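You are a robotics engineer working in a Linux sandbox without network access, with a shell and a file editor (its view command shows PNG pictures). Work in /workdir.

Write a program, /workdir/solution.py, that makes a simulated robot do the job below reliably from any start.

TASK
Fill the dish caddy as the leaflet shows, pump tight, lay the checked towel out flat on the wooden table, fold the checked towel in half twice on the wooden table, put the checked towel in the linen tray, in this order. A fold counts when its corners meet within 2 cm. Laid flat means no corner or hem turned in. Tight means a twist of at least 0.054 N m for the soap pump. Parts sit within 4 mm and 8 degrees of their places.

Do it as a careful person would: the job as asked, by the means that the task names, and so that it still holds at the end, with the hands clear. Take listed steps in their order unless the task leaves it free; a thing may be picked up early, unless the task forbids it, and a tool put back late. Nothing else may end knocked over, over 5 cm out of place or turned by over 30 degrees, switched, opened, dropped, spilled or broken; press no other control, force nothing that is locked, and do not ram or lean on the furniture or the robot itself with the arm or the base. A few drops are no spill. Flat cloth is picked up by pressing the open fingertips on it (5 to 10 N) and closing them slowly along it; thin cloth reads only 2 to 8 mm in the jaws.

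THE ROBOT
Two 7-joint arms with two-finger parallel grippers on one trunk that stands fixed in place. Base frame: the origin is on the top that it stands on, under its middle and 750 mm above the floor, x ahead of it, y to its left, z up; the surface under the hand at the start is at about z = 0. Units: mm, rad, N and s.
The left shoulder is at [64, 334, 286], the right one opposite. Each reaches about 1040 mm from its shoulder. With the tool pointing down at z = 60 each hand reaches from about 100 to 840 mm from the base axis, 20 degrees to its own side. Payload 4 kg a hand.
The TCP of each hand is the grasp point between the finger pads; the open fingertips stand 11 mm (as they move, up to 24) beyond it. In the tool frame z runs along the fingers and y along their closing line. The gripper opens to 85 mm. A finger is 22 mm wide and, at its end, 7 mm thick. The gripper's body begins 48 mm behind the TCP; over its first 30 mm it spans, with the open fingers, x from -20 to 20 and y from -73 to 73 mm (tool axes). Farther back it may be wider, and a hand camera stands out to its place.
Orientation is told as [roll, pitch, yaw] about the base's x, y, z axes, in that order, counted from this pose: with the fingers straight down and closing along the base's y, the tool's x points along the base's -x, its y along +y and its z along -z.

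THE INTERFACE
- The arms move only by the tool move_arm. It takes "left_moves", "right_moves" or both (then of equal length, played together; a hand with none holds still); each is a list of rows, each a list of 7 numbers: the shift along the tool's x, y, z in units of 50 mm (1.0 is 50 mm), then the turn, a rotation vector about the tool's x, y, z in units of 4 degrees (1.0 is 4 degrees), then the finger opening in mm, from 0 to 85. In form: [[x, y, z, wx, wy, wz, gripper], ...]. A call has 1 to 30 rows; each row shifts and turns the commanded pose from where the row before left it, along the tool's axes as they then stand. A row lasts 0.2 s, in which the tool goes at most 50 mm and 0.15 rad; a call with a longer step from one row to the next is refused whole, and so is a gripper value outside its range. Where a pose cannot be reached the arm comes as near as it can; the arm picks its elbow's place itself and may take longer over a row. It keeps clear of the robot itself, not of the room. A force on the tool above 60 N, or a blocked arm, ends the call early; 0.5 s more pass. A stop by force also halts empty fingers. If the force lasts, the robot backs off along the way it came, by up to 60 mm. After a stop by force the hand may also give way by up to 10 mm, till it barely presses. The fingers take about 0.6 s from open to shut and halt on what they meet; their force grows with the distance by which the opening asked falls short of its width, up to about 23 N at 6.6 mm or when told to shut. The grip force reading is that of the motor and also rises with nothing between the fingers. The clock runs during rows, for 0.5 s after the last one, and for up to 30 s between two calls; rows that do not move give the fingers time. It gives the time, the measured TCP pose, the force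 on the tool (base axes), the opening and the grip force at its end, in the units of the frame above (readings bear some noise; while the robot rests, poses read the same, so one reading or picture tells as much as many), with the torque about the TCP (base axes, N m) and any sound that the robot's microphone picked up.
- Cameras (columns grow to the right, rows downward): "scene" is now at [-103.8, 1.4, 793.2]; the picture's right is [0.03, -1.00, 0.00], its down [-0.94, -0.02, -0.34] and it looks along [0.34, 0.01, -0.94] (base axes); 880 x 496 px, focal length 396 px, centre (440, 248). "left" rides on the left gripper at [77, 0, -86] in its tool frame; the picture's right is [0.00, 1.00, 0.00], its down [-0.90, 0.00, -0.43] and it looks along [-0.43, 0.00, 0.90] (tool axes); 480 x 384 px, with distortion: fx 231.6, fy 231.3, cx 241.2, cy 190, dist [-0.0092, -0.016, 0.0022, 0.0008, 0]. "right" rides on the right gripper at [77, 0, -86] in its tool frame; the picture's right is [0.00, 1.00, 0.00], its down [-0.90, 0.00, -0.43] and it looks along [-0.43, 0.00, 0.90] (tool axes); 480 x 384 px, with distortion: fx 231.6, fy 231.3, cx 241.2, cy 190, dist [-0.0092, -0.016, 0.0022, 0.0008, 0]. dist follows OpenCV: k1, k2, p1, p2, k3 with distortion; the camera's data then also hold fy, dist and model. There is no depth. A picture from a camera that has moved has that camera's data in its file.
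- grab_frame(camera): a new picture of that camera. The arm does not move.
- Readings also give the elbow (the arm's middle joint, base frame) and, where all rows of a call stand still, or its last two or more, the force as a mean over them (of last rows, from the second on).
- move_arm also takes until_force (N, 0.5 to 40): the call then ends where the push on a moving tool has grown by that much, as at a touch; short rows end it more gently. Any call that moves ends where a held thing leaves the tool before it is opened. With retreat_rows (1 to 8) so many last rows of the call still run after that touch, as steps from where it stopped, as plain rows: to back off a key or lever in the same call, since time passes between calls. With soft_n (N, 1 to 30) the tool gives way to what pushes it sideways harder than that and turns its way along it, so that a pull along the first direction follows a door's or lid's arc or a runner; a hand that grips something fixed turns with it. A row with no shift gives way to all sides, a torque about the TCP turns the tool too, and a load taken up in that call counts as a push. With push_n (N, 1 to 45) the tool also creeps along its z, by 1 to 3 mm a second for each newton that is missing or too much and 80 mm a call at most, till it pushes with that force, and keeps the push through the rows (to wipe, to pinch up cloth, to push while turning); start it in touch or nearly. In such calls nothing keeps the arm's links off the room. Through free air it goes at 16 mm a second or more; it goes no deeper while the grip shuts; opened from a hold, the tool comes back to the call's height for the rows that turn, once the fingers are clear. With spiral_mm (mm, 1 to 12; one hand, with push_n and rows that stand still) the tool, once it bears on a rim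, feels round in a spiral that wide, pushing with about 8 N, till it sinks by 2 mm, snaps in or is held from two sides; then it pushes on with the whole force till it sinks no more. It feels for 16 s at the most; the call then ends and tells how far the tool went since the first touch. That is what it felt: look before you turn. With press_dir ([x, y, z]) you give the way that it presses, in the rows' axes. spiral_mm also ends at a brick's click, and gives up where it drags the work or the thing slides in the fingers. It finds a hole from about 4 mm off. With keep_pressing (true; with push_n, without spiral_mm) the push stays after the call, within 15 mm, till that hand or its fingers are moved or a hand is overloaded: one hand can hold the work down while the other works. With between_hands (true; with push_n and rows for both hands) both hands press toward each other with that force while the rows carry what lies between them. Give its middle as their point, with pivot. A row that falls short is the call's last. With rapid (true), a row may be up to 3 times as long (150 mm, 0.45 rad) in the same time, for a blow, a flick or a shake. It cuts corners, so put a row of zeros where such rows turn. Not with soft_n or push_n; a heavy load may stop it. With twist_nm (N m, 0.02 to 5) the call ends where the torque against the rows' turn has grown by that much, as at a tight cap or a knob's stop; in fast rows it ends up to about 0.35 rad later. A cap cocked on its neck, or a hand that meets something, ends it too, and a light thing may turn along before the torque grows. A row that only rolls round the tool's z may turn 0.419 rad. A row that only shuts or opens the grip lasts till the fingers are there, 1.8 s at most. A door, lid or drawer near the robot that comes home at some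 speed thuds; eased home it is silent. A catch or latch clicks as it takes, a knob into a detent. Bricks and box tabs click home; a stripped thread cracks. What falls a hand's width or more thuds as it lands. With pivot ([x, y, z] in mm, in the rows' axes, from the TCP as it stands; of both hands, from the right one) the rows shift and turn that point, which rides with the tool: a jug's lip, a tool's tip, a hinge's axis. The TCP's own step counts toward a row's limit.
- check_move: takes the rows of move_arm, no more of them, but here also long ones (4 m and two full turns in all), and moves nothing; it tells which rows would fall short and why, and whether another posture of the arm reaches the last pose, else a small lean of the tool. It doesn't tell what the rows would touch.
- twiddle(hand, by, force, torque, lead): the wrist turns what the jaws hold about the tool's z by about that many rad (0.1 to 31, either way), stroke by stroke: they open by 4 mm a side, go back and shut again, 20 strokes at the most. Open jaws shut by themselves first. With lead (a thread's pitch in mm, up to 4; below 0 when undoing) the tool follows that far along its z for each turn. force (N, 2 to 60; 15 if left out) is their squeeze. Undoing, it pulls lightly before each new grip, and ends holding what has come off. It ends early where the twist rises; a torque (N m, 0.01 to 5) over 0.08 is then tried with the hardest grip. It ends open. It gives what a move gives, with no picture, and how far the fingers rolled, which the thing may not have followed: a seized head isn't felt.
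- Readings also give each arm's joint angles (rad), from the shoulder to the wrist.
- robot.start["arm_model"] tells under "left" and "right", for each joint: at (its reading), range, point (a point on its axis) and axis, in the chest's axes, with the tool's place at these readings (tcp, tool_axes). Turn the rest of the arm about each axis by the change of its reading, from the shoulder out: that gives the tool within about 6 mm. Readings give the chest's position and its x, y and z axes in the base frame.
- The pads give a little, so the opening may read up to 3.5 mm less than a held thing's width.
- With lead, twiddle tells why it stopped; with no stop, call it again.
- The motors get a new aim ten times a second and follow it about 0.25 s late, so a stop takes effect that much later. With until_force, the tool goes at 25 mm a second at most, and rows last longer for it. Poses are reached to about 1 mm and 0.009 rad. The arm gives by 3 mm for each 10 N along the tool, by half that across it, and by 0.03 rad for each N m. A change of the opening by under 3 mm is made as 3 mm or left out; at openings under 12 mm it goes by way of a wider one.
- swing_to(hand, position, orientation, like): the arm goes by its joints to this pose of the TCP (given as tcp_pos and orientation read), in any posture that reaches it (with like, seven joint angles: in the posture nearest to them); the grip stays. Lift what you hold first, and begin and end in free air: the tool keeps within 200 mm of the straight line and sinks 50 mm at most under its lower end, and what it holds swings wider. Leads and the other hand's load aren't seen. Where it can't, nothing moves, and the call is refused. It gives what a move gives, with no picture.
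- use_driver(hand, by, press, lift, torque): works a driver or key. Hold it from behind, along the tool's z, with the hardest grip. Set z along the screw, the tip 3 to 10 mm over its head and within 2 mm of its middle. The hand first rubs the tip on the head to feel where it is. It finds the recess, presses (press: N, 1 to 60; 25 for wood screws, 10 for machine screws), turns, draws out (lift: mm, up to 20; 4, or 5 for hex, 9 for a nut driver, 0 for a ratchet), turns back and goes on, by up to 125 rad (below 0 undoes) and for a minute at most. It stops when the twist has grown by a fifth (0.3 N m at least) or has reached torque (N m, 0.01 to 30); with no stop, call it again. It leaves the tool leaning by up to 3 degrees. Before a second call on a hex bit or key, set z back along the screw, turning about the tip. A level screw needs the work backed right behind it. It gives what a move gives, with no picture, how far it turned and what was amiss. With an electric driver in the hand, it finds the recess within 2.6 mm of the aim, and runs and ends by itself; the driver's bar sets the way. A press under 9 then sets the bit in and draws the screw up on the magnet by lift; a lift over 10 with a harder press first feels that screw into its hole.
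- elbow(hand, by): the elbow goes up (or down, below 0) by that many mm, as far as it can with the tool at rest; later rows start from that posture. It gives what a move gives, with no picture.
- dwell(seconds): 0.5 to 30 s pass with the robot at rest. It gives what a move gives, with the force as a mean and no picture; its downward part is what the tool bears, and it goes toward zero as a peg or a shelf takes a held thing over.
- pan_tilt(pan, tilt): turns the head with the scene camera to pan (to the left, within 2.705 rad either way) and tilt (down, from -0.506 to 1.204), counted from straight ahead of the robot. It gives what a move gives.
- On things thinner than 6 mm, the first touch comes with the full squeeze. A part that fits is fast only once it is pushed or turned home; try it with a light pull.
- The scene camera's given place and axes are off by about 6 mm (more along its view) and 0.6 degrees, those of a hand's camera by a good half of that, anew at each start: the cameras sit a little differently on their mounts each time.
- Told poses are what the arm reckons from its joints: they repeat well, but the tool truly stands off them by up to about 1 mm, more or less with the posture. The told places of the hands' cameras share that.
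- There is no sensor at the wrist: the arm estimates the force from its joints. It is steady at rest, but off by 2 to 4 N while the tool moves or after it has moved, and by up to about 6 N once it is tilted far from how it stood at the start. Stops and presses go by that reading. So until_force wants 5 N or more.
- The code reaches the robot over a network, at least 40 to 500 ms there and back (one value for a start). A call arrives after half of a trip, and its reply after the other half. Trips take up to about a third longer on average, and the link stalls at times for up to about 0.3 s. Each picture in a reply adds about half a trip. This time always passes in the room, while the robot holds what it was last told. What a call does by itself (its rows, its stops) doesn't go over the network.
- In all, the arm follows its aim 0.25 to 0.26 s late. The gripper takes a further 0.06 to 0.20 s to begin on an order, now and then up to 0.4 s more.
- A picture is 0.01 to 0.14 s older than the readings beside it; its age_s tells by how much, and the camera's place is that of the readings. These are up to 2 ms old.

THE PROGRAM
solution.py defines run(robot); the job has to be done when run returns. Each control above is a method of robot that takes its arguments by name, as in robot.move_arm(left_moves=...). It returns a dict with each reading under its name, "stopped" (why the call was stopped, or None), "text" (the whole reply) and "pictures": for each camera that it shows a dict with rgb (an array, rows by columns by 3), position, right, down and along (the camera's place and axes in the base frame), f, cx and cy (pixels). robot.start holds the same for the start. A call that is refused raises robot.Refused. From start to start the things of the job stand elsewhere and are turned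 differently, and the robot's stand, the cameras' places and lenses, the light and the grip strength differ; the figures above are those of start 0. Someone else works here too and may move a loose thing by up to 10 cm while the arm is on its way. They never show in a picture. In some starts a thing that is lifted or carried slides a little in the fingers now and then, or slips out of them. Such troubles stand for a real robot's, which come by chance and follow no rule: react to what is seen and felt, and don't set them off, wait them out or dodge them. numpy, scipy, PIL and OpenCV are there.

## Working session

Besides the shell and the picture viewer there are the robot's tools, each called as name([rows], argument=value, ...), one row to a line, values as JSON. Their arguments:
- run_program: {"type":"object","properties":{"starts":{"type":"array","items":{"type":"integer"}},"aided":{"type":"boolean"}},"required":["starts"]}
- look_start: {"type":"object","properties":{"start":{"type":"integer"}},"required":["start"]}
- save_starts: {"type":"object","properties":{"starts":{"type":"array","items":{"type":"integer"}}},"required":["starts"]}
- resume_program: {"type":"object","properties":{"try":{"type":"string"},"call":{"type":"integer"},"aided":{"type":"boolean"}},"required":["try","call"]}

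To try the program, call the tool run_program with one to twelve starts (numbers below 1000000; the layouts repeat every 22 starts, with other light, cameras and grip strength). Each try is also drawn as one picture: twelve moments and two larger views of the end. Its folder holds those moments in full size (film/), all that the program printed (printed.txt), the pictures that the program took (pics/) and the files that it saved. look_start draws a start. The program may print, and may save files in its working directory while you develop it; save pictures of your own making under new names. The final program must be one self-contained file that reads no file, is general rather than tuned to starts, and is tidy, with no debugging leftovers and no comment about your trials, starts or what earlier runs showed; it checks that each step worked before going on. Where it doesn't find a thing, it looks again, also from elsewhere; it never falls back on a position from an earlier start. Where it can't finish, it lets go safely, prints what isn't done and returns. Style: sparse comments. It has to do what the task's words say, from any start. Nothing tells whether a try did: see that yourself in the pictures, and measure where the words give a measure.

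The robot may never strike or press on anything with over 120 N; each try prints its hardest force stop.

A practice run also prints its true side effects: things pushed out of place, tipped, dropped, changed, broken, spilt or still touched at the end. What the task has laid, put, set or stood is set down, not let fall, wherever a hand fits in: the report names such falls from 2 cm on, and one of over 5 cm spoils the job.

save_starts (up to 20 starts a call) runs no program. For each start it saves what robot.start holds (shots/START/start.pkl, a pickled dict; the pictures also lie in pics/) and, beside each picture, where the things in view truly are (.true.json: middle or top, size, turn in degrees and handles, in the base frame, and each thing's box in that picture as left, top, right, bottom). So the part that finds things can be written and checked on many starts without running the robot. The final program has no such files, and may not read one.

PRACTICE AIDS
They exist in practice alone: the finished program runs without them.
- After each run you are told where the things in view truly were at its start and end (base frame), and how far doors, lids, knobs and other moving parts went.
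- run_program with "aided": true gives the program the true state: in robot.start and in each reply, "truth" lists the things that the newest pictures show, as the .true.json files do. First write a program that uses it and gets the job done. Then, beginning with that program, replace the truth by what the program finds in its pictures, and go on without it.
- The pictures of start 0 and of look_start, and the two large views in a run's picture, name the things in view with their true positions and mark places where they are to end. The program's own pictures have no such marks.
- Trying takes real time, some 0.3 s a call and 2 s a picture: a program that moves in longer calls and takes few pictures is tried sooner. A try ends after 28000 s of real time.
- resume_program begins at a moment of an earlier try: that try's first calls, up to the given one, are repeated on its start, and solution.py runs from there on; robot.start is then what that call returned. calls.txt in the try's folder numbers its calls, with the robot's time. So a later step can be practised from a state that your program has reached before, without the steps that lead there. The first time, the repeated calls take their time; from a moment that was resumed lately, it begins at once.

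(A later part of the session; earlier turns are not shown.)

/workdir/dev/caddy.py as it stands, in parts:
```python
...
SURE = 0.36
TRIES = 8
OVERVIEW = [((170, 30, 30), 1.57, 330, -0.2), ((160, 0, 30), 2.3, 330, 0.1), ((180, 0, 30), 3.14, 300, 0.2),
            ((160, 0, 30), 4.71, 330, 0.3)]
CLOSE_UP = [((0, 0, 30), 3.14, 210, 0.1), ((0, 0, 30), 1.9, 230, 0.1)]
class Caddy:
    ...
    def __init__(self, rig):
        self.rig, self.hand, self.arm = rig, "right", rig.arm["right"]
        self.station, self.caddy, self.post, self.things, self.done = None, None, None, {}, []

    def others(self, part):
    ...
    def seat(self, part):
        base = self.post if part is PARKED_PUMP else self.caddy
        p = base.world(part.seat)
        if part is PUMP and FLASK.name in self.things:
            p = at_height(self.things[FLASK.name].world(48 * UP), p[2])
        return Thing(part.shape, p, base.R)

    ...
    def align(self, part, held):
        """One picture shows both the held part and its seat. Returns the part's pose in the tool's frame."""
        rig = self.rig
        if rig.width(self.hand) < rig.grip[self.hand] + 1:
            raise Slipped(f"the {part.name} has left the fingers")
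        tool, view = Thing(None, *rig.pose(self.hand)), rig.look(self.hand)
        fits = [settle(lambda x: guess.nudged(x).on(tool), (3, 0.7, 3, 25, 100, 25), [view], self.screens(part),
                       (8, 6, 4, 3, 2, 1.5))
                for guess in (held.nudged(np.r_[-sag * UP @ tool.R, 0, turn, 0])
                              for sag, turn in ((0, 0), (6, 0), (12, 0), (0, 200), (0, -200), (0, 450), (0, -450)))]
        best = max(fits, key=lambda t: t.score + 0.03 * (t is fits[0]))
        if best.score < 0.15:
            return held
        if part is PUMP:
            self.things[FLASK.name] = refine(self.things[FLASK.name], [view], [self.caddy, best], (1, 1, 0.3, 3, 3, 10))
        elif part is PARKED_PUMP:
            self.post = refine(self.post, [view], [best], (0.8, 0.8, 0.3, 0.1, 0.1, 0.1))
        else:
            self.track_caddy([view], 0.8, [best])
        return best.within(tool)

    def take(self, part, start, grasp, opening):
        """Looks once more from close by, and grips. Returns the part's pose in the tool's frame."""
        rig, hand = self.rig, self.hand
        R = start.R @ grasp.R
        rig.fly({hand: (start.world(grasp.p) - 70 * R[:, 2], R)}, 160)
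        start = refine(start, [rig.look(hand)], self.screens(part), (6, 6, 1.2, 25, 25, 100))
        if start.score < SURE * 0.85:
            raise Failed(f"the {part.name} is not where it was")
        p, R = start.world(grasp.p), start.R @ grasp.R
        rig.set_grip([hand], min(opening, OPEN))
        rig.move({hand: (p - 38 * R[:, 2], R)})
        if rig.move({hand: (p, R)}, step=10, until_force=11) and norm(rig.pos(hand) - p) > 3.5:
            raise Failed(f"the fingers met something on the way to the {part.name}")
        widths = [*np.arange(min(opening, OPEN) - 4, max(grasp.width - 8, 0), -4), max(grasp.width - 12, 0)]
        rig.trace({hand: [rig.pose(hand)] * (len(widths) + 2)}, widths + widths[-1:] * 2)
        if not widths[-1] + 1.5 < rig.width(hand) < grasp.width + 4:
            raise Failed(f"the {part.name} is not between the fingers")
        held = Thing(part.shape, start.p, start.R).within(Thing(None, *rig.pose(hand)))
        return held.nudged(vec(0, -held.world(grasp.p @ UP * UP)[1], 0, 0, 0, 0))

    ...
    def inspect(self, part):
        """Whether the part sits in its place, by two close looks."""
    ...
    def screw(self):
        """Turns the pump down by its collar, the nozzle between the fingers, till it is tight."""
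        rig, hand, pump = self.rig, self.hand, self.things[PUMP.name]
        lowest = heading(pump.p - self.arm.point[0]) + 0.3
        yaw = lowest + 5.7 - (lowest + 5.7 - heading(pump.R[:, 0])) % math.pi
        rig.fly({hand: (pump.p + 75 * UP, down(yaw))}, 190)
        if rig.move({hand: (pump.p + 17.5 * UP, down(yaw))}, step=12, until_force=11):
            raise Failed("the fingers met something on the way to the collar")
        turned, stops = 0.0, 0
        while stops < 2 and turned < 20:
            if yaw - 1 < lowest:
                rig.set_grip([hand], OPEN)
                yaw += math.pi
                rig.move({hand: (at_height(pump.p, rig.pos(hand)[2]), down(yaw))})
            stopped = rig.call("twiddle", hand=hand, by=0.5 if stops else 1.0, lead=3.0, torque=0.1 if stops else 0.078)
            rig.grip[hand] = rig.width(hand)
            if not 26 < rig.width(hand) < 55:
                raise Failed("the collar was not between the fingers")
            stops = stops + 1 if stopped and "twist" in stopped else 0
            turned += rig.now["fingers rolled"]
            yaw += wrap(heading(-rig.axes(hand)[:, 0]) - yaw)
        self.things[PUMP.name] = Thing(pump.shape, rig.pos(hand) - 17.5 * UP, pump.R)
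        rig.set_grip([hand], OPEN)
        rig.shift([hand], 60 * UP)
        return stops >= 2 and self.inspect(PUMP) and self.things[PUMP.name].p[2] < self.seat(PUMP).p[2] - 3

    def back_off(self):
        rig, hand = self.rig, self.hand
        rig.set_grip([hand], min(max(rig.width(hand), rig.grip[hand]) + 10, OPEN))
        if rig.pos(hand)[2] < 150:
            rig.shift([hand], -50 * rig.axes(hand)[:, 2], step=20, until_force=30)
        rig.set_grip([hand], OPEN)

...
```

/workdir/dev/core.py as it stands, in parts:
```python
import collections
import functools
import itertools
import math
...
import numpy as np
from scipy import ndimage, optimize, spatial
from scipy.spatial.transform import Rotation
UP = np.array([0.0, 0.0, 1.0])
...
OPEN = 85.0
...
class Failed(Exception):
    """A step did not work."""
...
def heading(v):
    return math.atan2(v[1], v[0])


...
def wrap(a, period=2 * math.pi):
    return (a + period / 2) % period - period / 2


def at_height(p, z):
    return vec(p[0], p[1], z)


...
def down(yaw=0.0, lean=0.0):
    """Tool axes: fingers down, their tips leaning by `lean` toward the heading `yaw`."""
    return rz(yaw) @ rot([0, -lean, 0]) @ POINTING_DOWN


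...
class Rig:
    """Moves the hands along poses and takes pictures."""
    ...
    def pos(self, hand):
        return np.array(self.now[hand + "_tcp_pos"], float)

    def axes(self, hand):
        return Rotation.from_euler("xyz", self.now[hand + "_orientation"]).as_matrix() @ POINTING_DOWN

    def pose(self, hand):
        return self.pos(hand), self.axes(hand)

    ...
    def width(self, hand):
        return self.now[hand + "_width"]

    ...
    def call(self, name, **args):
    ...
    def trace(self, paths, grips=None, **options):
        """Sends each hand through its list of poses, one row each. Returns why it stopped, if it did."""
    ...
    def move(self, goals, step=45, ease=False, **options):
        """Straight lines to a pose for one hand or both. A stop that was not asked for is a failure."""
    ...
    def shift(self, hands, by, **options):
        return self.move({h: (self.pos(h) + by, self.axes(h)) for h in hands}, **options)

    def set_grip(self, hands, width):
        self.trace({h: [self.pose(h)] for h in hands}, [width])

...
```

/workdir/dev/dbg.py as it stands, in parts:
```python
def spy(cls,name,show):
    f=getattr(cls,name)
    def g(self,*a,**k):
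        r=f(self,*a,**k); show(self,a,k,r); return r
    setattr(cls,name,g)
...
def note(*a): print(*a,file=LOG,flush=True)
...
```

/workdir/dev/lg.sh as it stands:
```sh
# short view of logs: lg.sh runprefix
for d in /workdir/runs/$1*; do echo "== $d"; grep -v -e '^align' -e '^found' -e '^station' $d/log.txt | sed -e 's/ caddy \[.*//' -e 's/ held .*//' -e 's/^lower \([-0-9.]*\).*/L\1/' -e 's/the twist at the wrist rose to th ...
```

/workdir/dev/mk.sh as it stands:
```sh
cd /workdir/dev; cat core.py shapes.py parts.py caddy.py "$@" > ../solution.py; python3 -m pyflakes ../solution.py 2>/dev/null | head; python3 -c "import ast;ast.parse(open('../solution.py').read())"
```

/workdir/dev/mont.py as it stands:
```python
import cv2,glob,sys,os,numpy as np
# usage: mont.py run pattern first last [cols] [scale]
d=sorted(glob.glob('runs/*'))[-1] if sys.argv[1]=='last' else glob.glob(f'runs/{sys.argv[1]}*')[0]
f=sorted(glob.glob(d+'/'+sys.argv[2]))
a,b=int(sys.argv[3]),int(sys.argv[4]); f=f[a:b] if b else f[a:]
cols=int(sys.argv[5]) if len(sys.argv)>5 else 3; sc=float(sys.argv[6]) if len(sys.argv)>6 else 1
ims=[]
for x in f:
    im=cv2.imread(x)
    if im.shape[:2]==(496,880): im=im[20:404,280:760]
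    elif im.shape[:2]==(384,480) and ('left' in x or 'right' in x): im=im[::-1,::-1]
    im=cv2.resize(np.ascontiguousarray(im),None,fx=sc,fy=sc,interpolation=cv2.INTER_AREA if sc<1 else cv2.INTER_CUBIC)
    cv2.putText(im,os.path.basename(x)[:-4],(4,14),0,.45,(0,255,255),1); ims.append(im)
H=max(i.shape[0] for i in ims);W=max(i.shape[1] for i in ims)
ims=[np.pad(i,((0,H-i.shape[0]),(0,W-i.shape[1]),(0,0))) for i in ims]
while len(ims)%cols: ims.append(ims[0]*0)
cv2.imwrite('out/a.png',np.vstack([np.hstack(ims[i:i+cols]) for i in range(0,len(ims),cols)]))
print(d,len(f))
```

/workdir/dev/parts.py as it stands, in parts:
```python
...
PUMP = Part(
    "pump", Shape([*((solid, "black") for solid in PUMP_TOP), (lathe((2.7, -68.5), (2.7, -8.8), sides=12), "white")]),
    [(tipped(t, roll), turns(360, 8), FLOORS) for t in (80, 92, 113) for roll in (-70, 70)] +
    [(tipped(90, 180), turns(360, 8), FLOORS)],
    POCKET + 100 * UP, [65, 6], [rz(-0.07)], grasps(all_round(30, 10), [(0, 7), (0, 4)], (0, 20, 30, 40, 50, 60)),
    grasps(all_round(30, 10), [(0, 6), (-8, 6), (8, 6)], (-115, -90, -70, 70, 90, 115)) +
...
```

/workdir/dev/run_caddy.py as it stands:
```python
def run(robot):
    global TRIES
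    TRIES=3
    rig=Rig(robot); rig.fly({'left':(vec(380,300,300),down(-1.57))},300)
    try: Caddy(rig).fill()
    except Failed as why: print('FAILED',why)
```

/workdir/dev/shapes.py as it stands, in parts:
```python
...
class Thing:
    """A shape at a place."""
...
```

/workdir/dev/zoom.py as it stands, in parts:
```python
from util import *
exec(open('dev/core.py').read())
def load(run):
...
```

run_program(starts=[0,4,5,7,8,13], aided=true)

```text
start 0: the program ran to its end; ended at 258 s after 142 calls; force stops 0; side effects: none; picture: runs/027_start0/film.png
truly, at the start (base frame, mm): drip cup middle [484.0, -642.0, 23.0], turned -109.0 degrees; palm brush middle [516.0, -540.0, 41.0], turned -167.0 degrees; dish sponge middle [353.0, -680.0, 32.0], turned -57.0 degrees; soap flask middle [346.0, -587.0, 57.0], turned 87.0 degrees; soap pump middle [433.0, -488.0, 20.0], turned -148.0 degrees; checked towel middle [363.0, -236.0, 21.0], its own corners [[432.0, -297.0, 1.0], [440.0, -201.0, 21.0], [220.0, -204.0, 1.0], [291.0, -288.0, 1.0]], 20% lying open; wooden table top [165.0, -230.0, 0.0], turned -90.0 degrees; towel tray top [382.0, 102.0, 4.0], turned 89.0 degrees; linen tray middle [382.0, 102.0, 14.0], turned 89.0 degrees; caddy board middle [365.0, -560.0, 35.0], turned 90.0 degrees; dish caddy middle [260.0, -560.0, 22.0], turned 90.0 degrees
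truly, at the end (base frame, mm): drip cup middle [260.0, -624.0, 29.0], turned -114.0 degrees; palm brush middle [259.0, -625.0, 51.0], turned -167.0 degrees; dish sponge middle [378.0, -718.0, 14.0], turned -146.0 degrees; soap flask middle [346.0, -587.0, 57.0], turned 87.0 degrees; soap pump middle [433.0, -488.0, 20.0], turned -148.0 degrees; checked towel middle [363.0, -236.0, 21.0], its own corners [[432.0, -297.0, 1.0], [440.0, -201.0, 21.0], [220.0, -204.0, 1.0], [291.0, -288.0, 1.0]], 20% lying open; wooden table top [165.0, -230.0, 0.0], turned -90.0 degrees; towel tray top [382.0, 102.0, 4.0], turned 89.0 degrees; caddy board middle [365.0, -560.0, 35.0], turned 90.0 degrees; dish caddy middle [260.0, -560.0, 22.0], turned 90.0 degrees; caddy leaflet middle [35.0, -664.0, 133.0], turned 89.0 degrees; linen tray middle [382.0, 102.0, 14.0], turned 89.0 degrees
drip cup: the drip cup is not between the fingers
sponge: stopped in row 9 (right hand): the held thing left the tool; the commanded pose is now the measured one
sponge: the sponge is not between the fingers
sponge: the sponge is not between the fingers
FAILED the sponge could not be put in its place

start 4: the program ran to its end; ended at 520 s after 246 calls; force stops 0; side effects: none; picture: runs/027_start4/film.png
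truly, at the start (base frame, mm): drip cup middle [473.0, -667.0, 23.0], turned -98.0 degrees; palm brush middle [511.0, -437.0, 38.0], turned -94.0 degrees; dish sponge middle [387.0, -635.0, 34.0], turned 90.0 degrees; soap flask middle [444.0, -581.0, 57.0], turned 99.0 degrees; soap pump middle [446.0, -488.0, 20.0], turned -50.0 degrees; checked towel middle [265.0, -244.0, 20.0], its own corners [[305.0, -334.0, 1.0], [362.0, -233.0, 1.0], [162.0, -178.0, 1.0], [111.0, -226.0, 2.0]], 25% lying open; wooden table top [165.0, -230.0, 0.0], turned -90.0 degrees; towel tray top [298.0, 77.0, 4.0], turned 98.0 degrees; caddy board middle [365.0, -560.0, 35.0], turned 90.0 degrees; dish caddy middle [260.0, -560.0, 22.0], turned 90.0 degrees; linen tray middle [298.0, 77.0, 14.0], turned 98.0 degrees; caddy leaflet middle [26.0, -676.0, 133.0], turned 97.0 degrees
truly, at the end (base frame, mm): drip cup middle [244.0, -622.0, 29.0], turned -104.0 degrees; palm brush middle [246.0, -621.0, 51.0], turned -88.0 degrees; dish sponge middle [251.0, -563.0, 40.0], turned 82.0 degrees; soap flask middle [261.0, -491.0, 63.0], turned 83.0 degrees; soap pump middle [270.0, -492.0, 90.0], turned 80.0 degrees; checked towel middle [265.0, -244.0, 20.0], its own corners [[305.0, -334.0, 1.0], [362.0, -233.0, 1.0], [162.0, -178.0, 1.0], [111.0, -226.0, 2.0]], 25% lying open; wooden table top [165.0, -230.0, 0.0], turned -90.0 degrees; towel tray top [298.0, 77.0, 4.0], turned 98.0 degrees; dish caddy middle [252.0, -559.0, 22.0], turned 82.0 degrees; caddy board middle [365.0, -560.0, 35.0], turned 90.0 degrees; caddy leaflet middle [26.0, -676.0, 133.0], turned 97.0 degrees; linen tray middle [298.0, 77.0, 14.0], turned 98.0 degrees
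sponge: the sponge is not between the fingers
pump: stopped in row 2 (right hand): the held thing left the tool; the commanded pose is now the measured one

start 5: the program ran to its end; ended at 439 s after 204 calls; force stops 0; side effects: none; picture: runs/027_start5/film.png
truly, at the start (base frame, mm): drip cup middle [518.0, -598.0, 23.0], turned 10.0 degrees; palm brush middle [374.0, -434.0, 38.0], turned -81.0 degrees; dish sponge middle [348.0, -629.0, 34.0], turned 154.0 degrees; soap flask middle [357.0, -543.0, 57.0], turned -165.0 degrees; soap pump middle [491.0, -421.0, 9.0], turned 72.0 degrees; checked towel middle [288.0, -255.0, 18.0], its own corners [[342.0, -347.0, 1.0], [378.0, -260.0, 1.0], [159.0, -184.0, 1.0], [141.0, -191.0, 1.0]], 23% lying open; wooden table top [165.0, -230.0, 0.0], turned -90.0 degrees; towel tray top [348.0, 69.0, 4.0], turned 97.0 degrees; caddy board middle [365.0, -560.0, 35.0], turned 90.0 degrees; dish caddy middle [260.0, -560.0, 22.0], turned 90.0 degrees; linen tray middle [348.0, 69.0, 14.0], turned 97.0 degrees
truly, at the end (base frame, mm): drip cup middle [259.0, -624.0, 29.0], turned 10.0 degrees; palm brush middle [259.0, -625.0, 51.0], turned -82.0 degrees; dish sponge middle [259.0, -564.0, 40.0], turned 90.0 degrees; soap flask middle [259.0, -492.0, 63.0], turned -178.0 degrees; soap pump middle [268.0, -492.0, 90.0], turned 87.0 degrees; checked towel middle [288.0, -255.0, 18.0], its own corners [[342.0, -347.0, 1.0], [378.0, -260.0, 1.0], [159.0, -184.0, 1.0], [141.0, -191.0, 1.0]], 23% lying open; wooden table top [165.0, -230.0, 0.0], turned -90.0 degrees; towel tray top [348.0, 69.0, 4.0], turned 97.0 degrees; dish caddy middle [259.0, -560.0, 22.0], turned 90.0 degrees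; caddy board middle [365.0, -560.0, 35.0], turned 90.0 degrees; caddy leaflet middle [-6.0, -654.0, 133.0], turned 96.0 degrees; linen tray middle [348.0, 69.0, 14.0], turned 97.0 degrees

start 7: the program ran to its end; ended at 204 s after 109 calls; force stops 0; side effects: none; picture: runs/027_start7/film.png
truly, at the start (base frame, mm): drip cup middle [481.0, -604.0, 23.0], turned 128.0 degrees; palm brush middle [471.0, -479.0, 41.0], turned 126.0 degrees; dish sponge middle [387.0, -635.0, 34.0], turned 90.0 degrees; soap flask middle [395.0, -549.0, 57.0], turned 123.0 degrees; soap pump middle [361.0, -460.0, 28.0], turned 107.0 degrees; checked towel middle [275.0, -228.0, 19.0], its own corners [[319.0, -322.0, 1.0], [369.0, -229.0, 22.0], [141.0, -181.0, 1.0], [156.0, -148.0, 20.0]], 22% lying open; wooden table top [165.0, -230.0, 0.0], turned -90.0 degrees; towel tray top [317.0, 117.0, 4.0], turned 115.0 degrees; caddy board middle [365.0, -560.0, 35.0], turned 90.0 degrees; dish caddy middle [260.0, -560.0, 22.0], turned 90.0 degrees; linen tray middle [317.0, 117.0, 14.0], turned 115.0 degrees
truly, at the end (base frame, mm): drip cup middle [260.0, -624.0, 29.0], turned 128.0 degrees; palm brush middle [260.0, -624.0, 51.0], turned 125.0 degrees; dish sponge middle [386.0, -639.0, 34.0], turned 91.0 degrees; soap flask middle [395.0, -549.0, 57.0], turned 123.0 degrees; soap pump middle [361.0, -460.0, 28.0], turned 107.0 degrees; checked towel middle [275.0, -228.0, 19.0], its own corners [[319.0, -322.0, 1.0], [369.0, -229.0, 22.0], [141.0, -181.0, 1.0], [156.0, -148.0, 20.0]], 22% lying open; wooden table top [165.0, -230.0, 0.0], turned -90.0 degrees; towel tray top [317.0, 117.0, 4.0], turned 115.0 degrees; caddy board middle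 [365.0, -560.0, 35.0], turned 90.0 degrees; dish caddy middle [260.0, -560.0, 22.0], turned 90.0 degrees; linen tray middle [317.0, 117.0, 14.0], turned 115.0 degrees; caddy leaflet middle [0.0, -622.0, 133.0], turned 79.0 degrees
sponge: the sponge is not between the fingers
sponge: the sponge is not between the fingers
sponge: the sponge is not between the fingers
FAILED the sponge could not be put in its place

start 8: the program ran to its end; ended at 470 s after 236 calls; force stops 0; side effects: none; picture: runs/027_start8/film.png
truly, at the start (base frame, mm): drip cup middle [523.0, -605.0, 23.0], turned -4.0 degrees; palm brush middle [520.0, -497.0, 41.0], turned 97.0 degrees; dish sponge middle [374.0, -631.0, 34.0], turned 106.0 degrees; soap flask middle [453.0, -584.0, 57.0], turned -98.0 degrees; soap pump middle [368.0, -510.0, 20.0], turned -124.0 degrees; checked towel middle [293.0, -249.0, 19.0], its own corners [[351.0, -329.0, 1.0], [364.0, -235.0, 2.0], [148.0, -225.0, 1.0], [211.0, -225.0, 14.0]], 22% lying open; wooden table top [165.0, -230.0, 0.0], turned -90.0 degrees; towel tray top [337.0, 163.0, 4.0], turned 90.0 degrees; caddy board middle [365.0, -560.0, 35.0], turned 90.0 degrees; dish caddy middle [260.0, -560.0, 22.0], turned 90.0 degrees; linen tray middle [337.0, 163.0, 14.0], turned 90.0 degrees
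truly, at the end (base frame, mm): drip cup middle [244.0, -622.0, 29.0], turned -27.0 degrees; palm brush middle [245.0, -622.0, 51.0], turned 90.0 degrees; dish sponge middle [252.0, -563.0, 40.0], turned 82.0 degrees; soap flask middle [262.0, -492.0, 63.0], turned -99.0 degrees; soap pump middle [270.0, -494.0, 90.0], turned 76.0 degrees; checked towel middle [293.0, -249.0, 19.0], its own corners [[351.0, -329.0, 1.0], [364.0, -235.0, 2.0], [148.0, -225.0, 1.0], [211.0, -225.0, 14.0]], 22% lying open; wooden table top [165.0, -230.0, 0.0], turned -90.0 degrees; towel tray top [337.0, 163.0, 4.0], turned 90.0 degrees; dish caddy middle [252.0, -559.0, 22.0], turned 82.0 degrees; caddy board middle [365.0, -560.0, 35.0], turned 90.0 degrees; linen tray middle [337.0, 163.0, 14.0], turned 90.0 degrees; caddy leaflet middle [-5.0, -621.0, 133.0], turned 87.0 degrees

start 13: the program ran to its end; ended at 224 s after 122 calls; force stops 0; side effects: none; picture: runs/027_start13/film.png
truly, at the start (base frame, mm): drip cup middle [375.0, -665.0, 23.0], turned 4.0 degrees; palm brush middle [421.0, -393.0, 22.0], turned 177.0 degrees; dish sponge middle [503.0, -409.0, 14.0], turned -91.0 degrees; soap flask middle [470.0, -669.0, 57.0], turned -13.0 degrees; soap pump middle [323.0, -529.0, 20.0], turned 167.0 degrees; checked towel middle [254.0, -257.0, 19.0], its own corners [[301.0, -340.0, 1.0], [350.0, -249.0, 20.0], [135.0, -198.0, 8.0], [119.0, -196.0, 17.0]], 23% lying open; wooden table top [165.0, -230.0, 0.0], turned -90.0 degrees; towel tray top [335.0, 101.0, 4.0], turned 94.0 degrees; caddy board middle [365.0, -560.0, 35.0], turned 90.0 degrees; dish caddy middle [260.0, -560.0, 22.0], turned 90.0 degrees; linen tray middle [335.0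, 101.0, 14.0], turned 94.0 degrees; caddy leaflet middle [63.0, -680.0, 133.0], turned 83.0 degrees
truly, at the end (base frame, mm): drip cup middle [261.0, -624.0, 29.0], turned -10.0 degrees; palm brush middle [259.0, -624.0, 51.0], turned -146.0 degrees; dish sponge middle [425.0, -343.0, 14.0], turned 13.0 degrees; soap flask middle [470.0, -669.0, 57.0], turned -13.0 degrees; soap pump middle [323.0, -529.0, 20.0], turned 167.0 degrees; checked towel middle [254.0, -257.0, 19.0], its own corners [[301.0, -340.0, 1.0], [350.0, -249.0, 20.0], [135.0, -198.0, 8.0], [119.0, -196.0, 17.0]], 23% lying open; wooden table top [165.0, -230.0, 0.0], turned -90.0 degrees; towel tray top [335.0, 101.0, 4.0], turned 94.0 degrees; linen tray middle [335.0, 101.0, 14.0], turned 94.0 degrees; caddy board middle [365.0, -560.0, 35.0], turned 90.0 degrees; dish caddy middle [260.0, -560.0, 22.0], turned 90.0 degrees
sponge: the sponge is not between the fingers
sponge: the sponge is not between the fingers
sponge: the sponge is not where it was
FAILED the sponge could not be put in its place
```

```bash
cd /workdir; sh dev/lg.sh 027
```

```text
== /workdir/runs/027_start0
#47 drip cup w 54.9 21.7;L0.2;ok drip cup s0.62 [0.3 0.3 0.9] yaw -0
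#75 palm brush w 31.2 22.0;L0.5;ok palm brush s0.61 [-0.7 -0.6 0.7] yaw -0;
== /workdir/runs/027_start13
#29 drip cup w 54.8 32.9;L0.6;ok drip cup s0.62 [0.9 0. 1.2] yaw -15
#57 palm brush w 31.5 32.9;L1.2;ok palm brush s0.64 [-0.9 -0.3 1.5] yaw 180; #117 t217 elbow {'hand': 'right', 'by': 117.59} r[ 495.8 -244.8 161.5] F[ 1.8 0.3 -0.3] w85.3/0.2 ;
== /workdir/runs/027_start4
#28 drip cup w 54.8 39.1;L1.0;ok drip cup s0.56 [0.9 0.1 0.9] yaw 0
#56 palm brush w 31.9 39.2;L0.7;ok palm brush s0.60 [0.6 1.6 0.8] yaw 120
#94 sponge w 18.1 8.4;L2.1;ok sponge s0.54 [-0.3 0.1 1.7] yaw -0
#119 flask w 46.0 40.0;L0.5;ok flask s0.50 [ 0.1 -0. 0.4] yaw -0
#144 pump w 5.2 9.4
#163 pump w 29.2 38.6;L59.0;L59.1;L59.2;L-0.7;ok pump s0.56 [ 0.3 0.6 -1.2] yaw 168
#192 pump w 29.2 38.9;L11.7;L5.6;L-2.1;ok pump s0.48 [ 0.7 -0.6 -1.8] yaw -1; tw 0.192 2 [ 262. -490.9 124.8] TW; tw 0.035 2 [ 262.9 -490.9 124.9] TW;ok pump s0.53 [ 1.5 1.1 -6.6] yaw -11;
== /workdir/runs/027_start5
#27 drip cup w 54.8 28.0;L1.1;ok drip cup s0.59 [-0.3 0.1 1.3] yaw -0
#55 palm brush w 31.6 28.2;L0.5;ok palm brush s0.62 [-0.5 -1. 1. ] yaw 60
#80 sponge w 18.3 7.5;L1.0;ok sponge s0.49 [-0.3 0.4 1.5] yaw -1
#105 flask w 46.1 29.0;L0.4;ok flask s0.48 [-0.9 -0.3 -0.4] yaw -0
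#132 pump w 29.3 28.4;L1.1;ok pump s0.61 [ 0.2 -0.8 0.5] yaw 155
#155 pump w 29.6 27.9;L11.9;L-0.8;ok pump s0.57 [-0.3 -0.4 -1.5] yaw -8; tw 0.367 2 [ 259.1 -492.8 123.7] TW; tw 0.035 2 [ 259.1 -492.3 123.7] TW;ok pump s0.55 [-0.1 -0.1 -8. ] yaw -2;
== /workdir/runs/027_start7
#27 drip cup w 54.8 23.7;L1.0;ok drip cup s0.62 [ 0.5 -0.5 2.1] yaw -0
#55 palm brush w 31.6 23.8;L0.7;ok palm brush s0.64 [ 0.4 -0.6 1.1] yaw -0;
== /workdir/runs/027_start8
#27 drip cup w 54.8 38.7;L12.5;L1.0;ok drip cup s0.54 [0.7 0.8 1.1] yaw -15
#59 palm brush w 31.6 39.6;L0.4;ok palm brush s0.53 [0.6 0.1 0.1] yaw 0
#84 sponge w 18.4 7.3;L1.7;ok sponge s0.52 [0.1 0.2 1.3] yaw 0
#109 flask w 46.0 39.8;L21.7;L0.0;ok flask s0.45 [1.3 0.4 0.2] yaw 91
#137 pump w 5.2 38.3;L-1.0
#162 pump w 29.2 39.1;L-0.2;ok pump s0.57 [-0. -0.3 -1.3] yaw 167
#183 pump w 29.6 39.0;L12.5;L4.1;L-0.1;ok pump s0.52 [ 0.1 -0.1 -0.3] yaw -1; tw 0.367 2 [ 263.5 -491.4 126. ] TW; tw 0.035 2 [ 262.5 -491.3 126.1] TW;ok pump s0.51 [ 0.7 0.2 -5.7] yaw -13;
```

```bash
cd /workdir; sed -n 68,82p runs/027_start7/calls.txt | cut -c1-260; tail -22 runs/027_start8/calls.txt | cut -c1-160; grep -n found runs/027_start0/log.txt runs/027_start13/log.txt | cut -c14-| grep -e cup -e sponge; ls runs/027_start0/pics/*right.png | wc -l; python3 dev/mont.py 027_start0 'pics/*_right.png' 7 39 8 0.36
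```

```text
68 122.4 s move_arm
69 122.6 s grab_frame
70 125.9 s move_arm
71 126.0 s grab_frame
72 128.4 s move_arm
73 128.6 s grab_frame
74 135.0 s move_arm
75 135.9 s move_arm
76 136.0 s grab_frame
77 137.6 s move_arm
78 138.4 s move_arm
79 140.6 s move_arm
80 143.5 s move_arm
81 144.8 s move_arm
82 147.5 s move_arm
215 373.6 s twiddle
216 380.0 s twiddle
217 381.3 s move_arm
218 386.5 s move_arm
219 393.3 s twiddle
220 399.7 s twiddle
221 406.1 s twiddle
222 407.4 s move_arm
223 412.7 s move_arm
224 419.4 s twiddle
225 426.0 s twiddle
226 432.4 s twiddle
227 433.6 s move_arm
228 438.9 s move_arm
229 451.6 s twiddle
230 463.3 s twiddle
231 464.5 s move_arm
232 465.5 s move_arm
233 466.7 s move_arm
234 466.8 s grab_frame
235 469.9 s move_arm
236 470.0 s grab_frame
t0/log.txt:3:found sponge [ 354.4 -679.8   33. ] t13 s0.64
t0/log.txt:5:found drip cup [ 485.5 -642.2   23.6] t1 s0.65
t0/log.txt:8:found sponge [ 354.4 -679.7   33.1] t13 s0.65
t0/log.txt:10:found drip cup [ 465.7 -569.9   23.6] t2 s0.66
t0/log.txt:23:found sponge [ 356.6 -681.4   32.8] t11 s0.67
t0/log.txt:26:found sponge [ 378.1 -720.8   14.7] t92 s0.72
t13/log.txt:3:found sponge [ 504.  -408.6   14.6] t88 s0.68
t13/log.txt:5:found drip cup [ 375.8 -664.9   23.1] t1 s0.69
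t13/log.txt:18:found sponge [ 507.  -368.1   14.1] t88 s0.71
t13/log.txt:21:found sponge [ 504.3 -328.2   14.7] t88 s0.74
37
runs/027_start0 30
```

View /workdir/out/a.png

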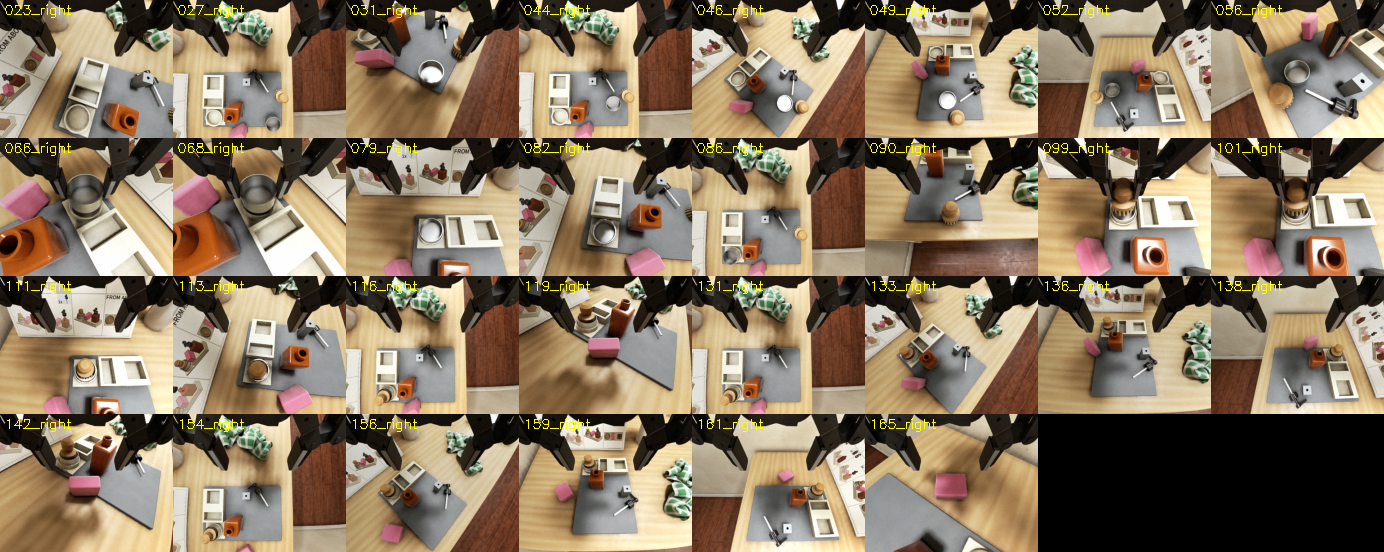

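```bash
cd /workdir; cat > dev/exp_screw.py <<'E'
def run(robot):
    rig=Rig(robot); h='right'
    def tr(tag):
        r=robot.grab_frame(camera=h)
        t={t['name']:t for t in r['truth']}
        note(tag,[(t[k].get('centre'),t[k].get('yaw')) for k in ('soap pump','soap flask','dish caddy') if k in t]); return t
    tr('')
    stops=0
    for k in range(9):
        s=rig.call('twiddle',hand=h,by=0.12,lead=3.0,torque=0.078 if stops<2 else 0.1,force=8)
        tr('%.1f %.3f %s yaw %.3f'%(rig.now['t'],rig.now['fingers rolled'],bool(s),rig.now['right_orientation'][2]))
        stops+=bool(s)
        if stops>2: break
E
sh dev/mk.sh dbg.py exp_screw.py
```

```text
(no output)
```

resume_program(try="027_start8", call=228, aided=true)

```text
start 8: the program ran to its end; ended at 489 s after 13 calls; force stops 0; side effects: none; picture: runs/028_start8/film.png
truly, at the start (base frame, mm): drip cup middle [523.0, -605.0, 23.0], turned -4.0 degrees; palm brush middle [520.0, -497.0, 41.0], turned 97.0 degrees; dish sponge middle [374.0, -631.0, 34.0], turned 106.0 degrees; soap flask middle [453.0, -584.0, 57.0], turned -98.0 degrees; soap pump middle [368.0, -510.0, 20.0], turned -124.0 degrees; checked towel middle [293.0, -249.0, 19.0], its own corners [[351.0, -329.0, 1.0], [364.0, -235.0, 2.0], [148.0, -225.0, 1.0], [211.0, -225.0, 14.0]], 22% lying open; wooden table top [165.0, -230.0, 0.0], turned -90.0 degrees; towel tray top [337.0, 163.0, 4.0], turned 90.0 degrees; caddy board middle [365.0, -560.0, 35.0], turned 90.0 degrees; dish caddy middle [260.0, -560.0, 22.0], turned 90.0 degrees; linen tray middle [337.0, 163.0, 14.0], turned 90.0 degrees
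truly, at the end (base frame, mm): drip cup middle [238.0, -622.0, 29.0], turned -29.0 degrees; palm brush middle [241.0, -623.0, 51.0], turned 88.0 degrees; dish sponge middle [249.0, -563.0, 40.0], turned 79.0 degrees; soap flask middle [263.0, -492.0, 63.0], turned -101.0 degrees; soap pump middle [271.0, -494.0, 90.0], turned 74.0 degrees; checked towel middle [293.0, -249.0, 19.0], its own corners [[351.0, -329.0, 1.0], [364.0, -235.0, 2.0], [148.0, -225.0, 1.0], [211.0, -225.0, 14.0]], 22% lying open; wooden table top [165.0, -230.0, 0.0], turned -90.0 degrees; towel tray top [337.0, 163.0, 4.0], turned 90.0 degrees; dish caddy middle [250.0, -559.0, 22.0], turned 79.0 degrees; caddy board middle [365.0, -560.0, 35.0], turned 90.0 degrees; caddy leaflet middle [-5.0, -621.0, 133.0], turned 87.0 degrees; linen tray middle [337.0, 163.0, 14.0], turned 90.0 degrees
```

```bash
cd /workdir; grep -v '  tw' runs/028_start8/log.txt
```

```text
 [([269.0, -487.0, 90.0], 115.0), ([261.0, -491.0, 63.0], -92.0), ([261.0, -559.0, 22.0], 90.0)]
444.0 0.122 False yaw -2.705 [([270.0, -488.0, 90.0], 108.0), ([261.0, -491.0, 63.0], -92.0), ([261.0, -559.0, 22.0], 90.0)]
449.1 0.122 False yaw -2.826 [([270.0, -489.0, 90.0], 101.0), ([261.0, -491.0, 63.0], -92.0), ([261.0, -559.0, 22.0], 90.0)]
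454.3 0.122 False yaw -2.946 [([270.0, -490.0, 90.0], 94.0), ([261.0, -491.0, 63.0], -92.0), ([261.0, -559.0, 22.0], 90.0)]
465.9 0.000 True yaw -3.077 [([269.0, -492.0, 90.0], 86.0), ([261.0, -491.0, 63.0], -91.0), ([261.0, -559.0, 22.0], 90.0)]
477.5 0.000 True yaw 3.107 [([270.0, -493.0, 90.0], 80.0), ([261.0, -491.0, 63.0], -95.0), ([256.0, -560.0, 22.0], 85.0)]
489.1 0.000 True yaw 3.021 [([271.0, -494.0, 90.0], 74.0), ([263.0, -492.0, 63.0], -101.0), ([250.0, -559.0, 22.0], 79.0)]
```

```bash
cd /workdir; python3 - <<'E'
s=open('dev/caddy.py').read()
def rep(a,b):
    global s
    assert s.count(a)==1,(a,s.count(a))
    s=s.replace(a,b)
old=s[s.index("        turned, stops = 0.0, 0"):s.index("    def back_off")]
rep(old,'''        turned, tight = 0.0, False
        while not tight and turned < THREAD + 4:
            stroke = float(np.clip(THREAD - 0.5 - turned, 0.15, 1))
            if yaw - stroke < lowest + 0.2:
                rig.set_grip([hand], OPEN)
                yaw += math.pi
                rig.move({hand: (at_height(pump.p, rig.pos(hand)[2]), down(yaw))})
            tight = "twist" in (rig.call("twiddle", hand=hand, by=stroke, lead=PITCH, torque=TWIST) or "")
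            rig.grip[hand] = rig.width(hand)
            if not 26 < rig.width(hand) < 55:
                raise Failed("the collar was not between the fingers")
            turned += rig.now["fingers rolled"]
            yaw += wrap(heading(-rig.axes(hand)[:, 0]) - yaw)
        if tight:
            self.shut(45, 30)
            rig.trace({hand: [(rig.pos(hand), down(yaw - a)) for a in (0.03, 0.06, 0.085, 0.085)]})
        self.things[PUMP.name] = Thing(pump.shape, rig.pos(hand) - 17.5 * UP, pump.R)
        rig.set_grip([hand], OPEN)
        rig.shift([hand], 60 * UP)
        return tight and self.inspect(PUMP) and self.things[PUMP.name].p[2] < self.seat(PUMP).p[2] - 3

''')
rep("TRIES = 8\n","TRIES = 8\nTHREAD, PITCH, TWIST = 4 * math.pi, 3.0, 0.078\n")
old=s[s.index("        widths = [*np.arange(min(opening"):s.index("        held = Thing(part.shape, start.p")]
rep(old,'''        self.shut(min(opening, OPEN), grasp.width)
        if not self.holding() or rig.width(hand) > grasp.width + 4:
            raise Failed(f"the {part.name} is not between the fingers")
''')
rep('''    def take(self, part''','''    def holding(self):
        asked, squeeze = self.rig.grip[self.hand], self.rig.now[self.hand + "_grip_force"]
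        return self.rig.width(self.hand) > asked + 1.5 or (asked > 5 and squeeze > 2)

    def shut(self, opening, width):
        """Closes the fingers slowly on something of this width."""
        rig, firm = self.rig, max(min(width - 12, 0.66 * width), 0)
        widths = [*np.arange(opening - 4, max(width - 8, 0), -4), firm]
        with contextlib.suppress(Slipped):
            rig.trace({self.hand: [rig.pose(self.hand)] * len(widths)}, widths)
        with contextlib.suppress(Slipped):
            rig.trace({self.hand: [rig.pose(self.hand)] * 3}, [firm] * 3)

    def take(self, part''')
rep("        if rig.width(self.hand) < rig.grip[self.hand] + 1:\n","        if not self.holding():\n")
rep('''        rig.set_grip([hand], min(max(rig.width(hand), rig.grip[hand]) + 10, OPEN))
''','''        rig.set_grip([hand], min(max(rig.width(hand), self.opening), OPEN))
''')
rep("        rig.set_grip([hand], min(opening, OPEN))\n","        self.opening = min(opening, OPEN)\n        rig.set_grip([hand], self.opening)\n")
rep("self.shut(min(opening, OPEN), grasp.width)","self.shut(self.opening, grasp.width)")
rep("        self.station, self.caddy, self.post, self.things, self.done = None, None, None, {}, []\n","        self.station = self.caddy = self.post = None\n        self.things, self.done, self.opening = {}, [], OPEN\n")
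open('dev/caddy.py','w').write(s)
s=open('dev/core.py').read()
rep("import collections\n","import collections\nimport contextlib\n")
rep("from scipy import ndimage, optimize, spatial","from scipy import ndimage, spatial")
open('dev/core.py','w').write(s)
s=open('dev/dbg.py').read()
s+="    spy(Caddy,'holding',lambda s,a,k,r:r or note('EMPTY',s.rig.width('right'),s.rig.grip['right'],s.rig.now['right_grip_force']))\n"
open('dev/dbg.py','w').write(s)
E
grep -n optimize dev/{core,shapes,parts,caddy,cloth}.py; sh dev/mk.sh dbg.py run_caddy.py
```

```text
(no output)
```

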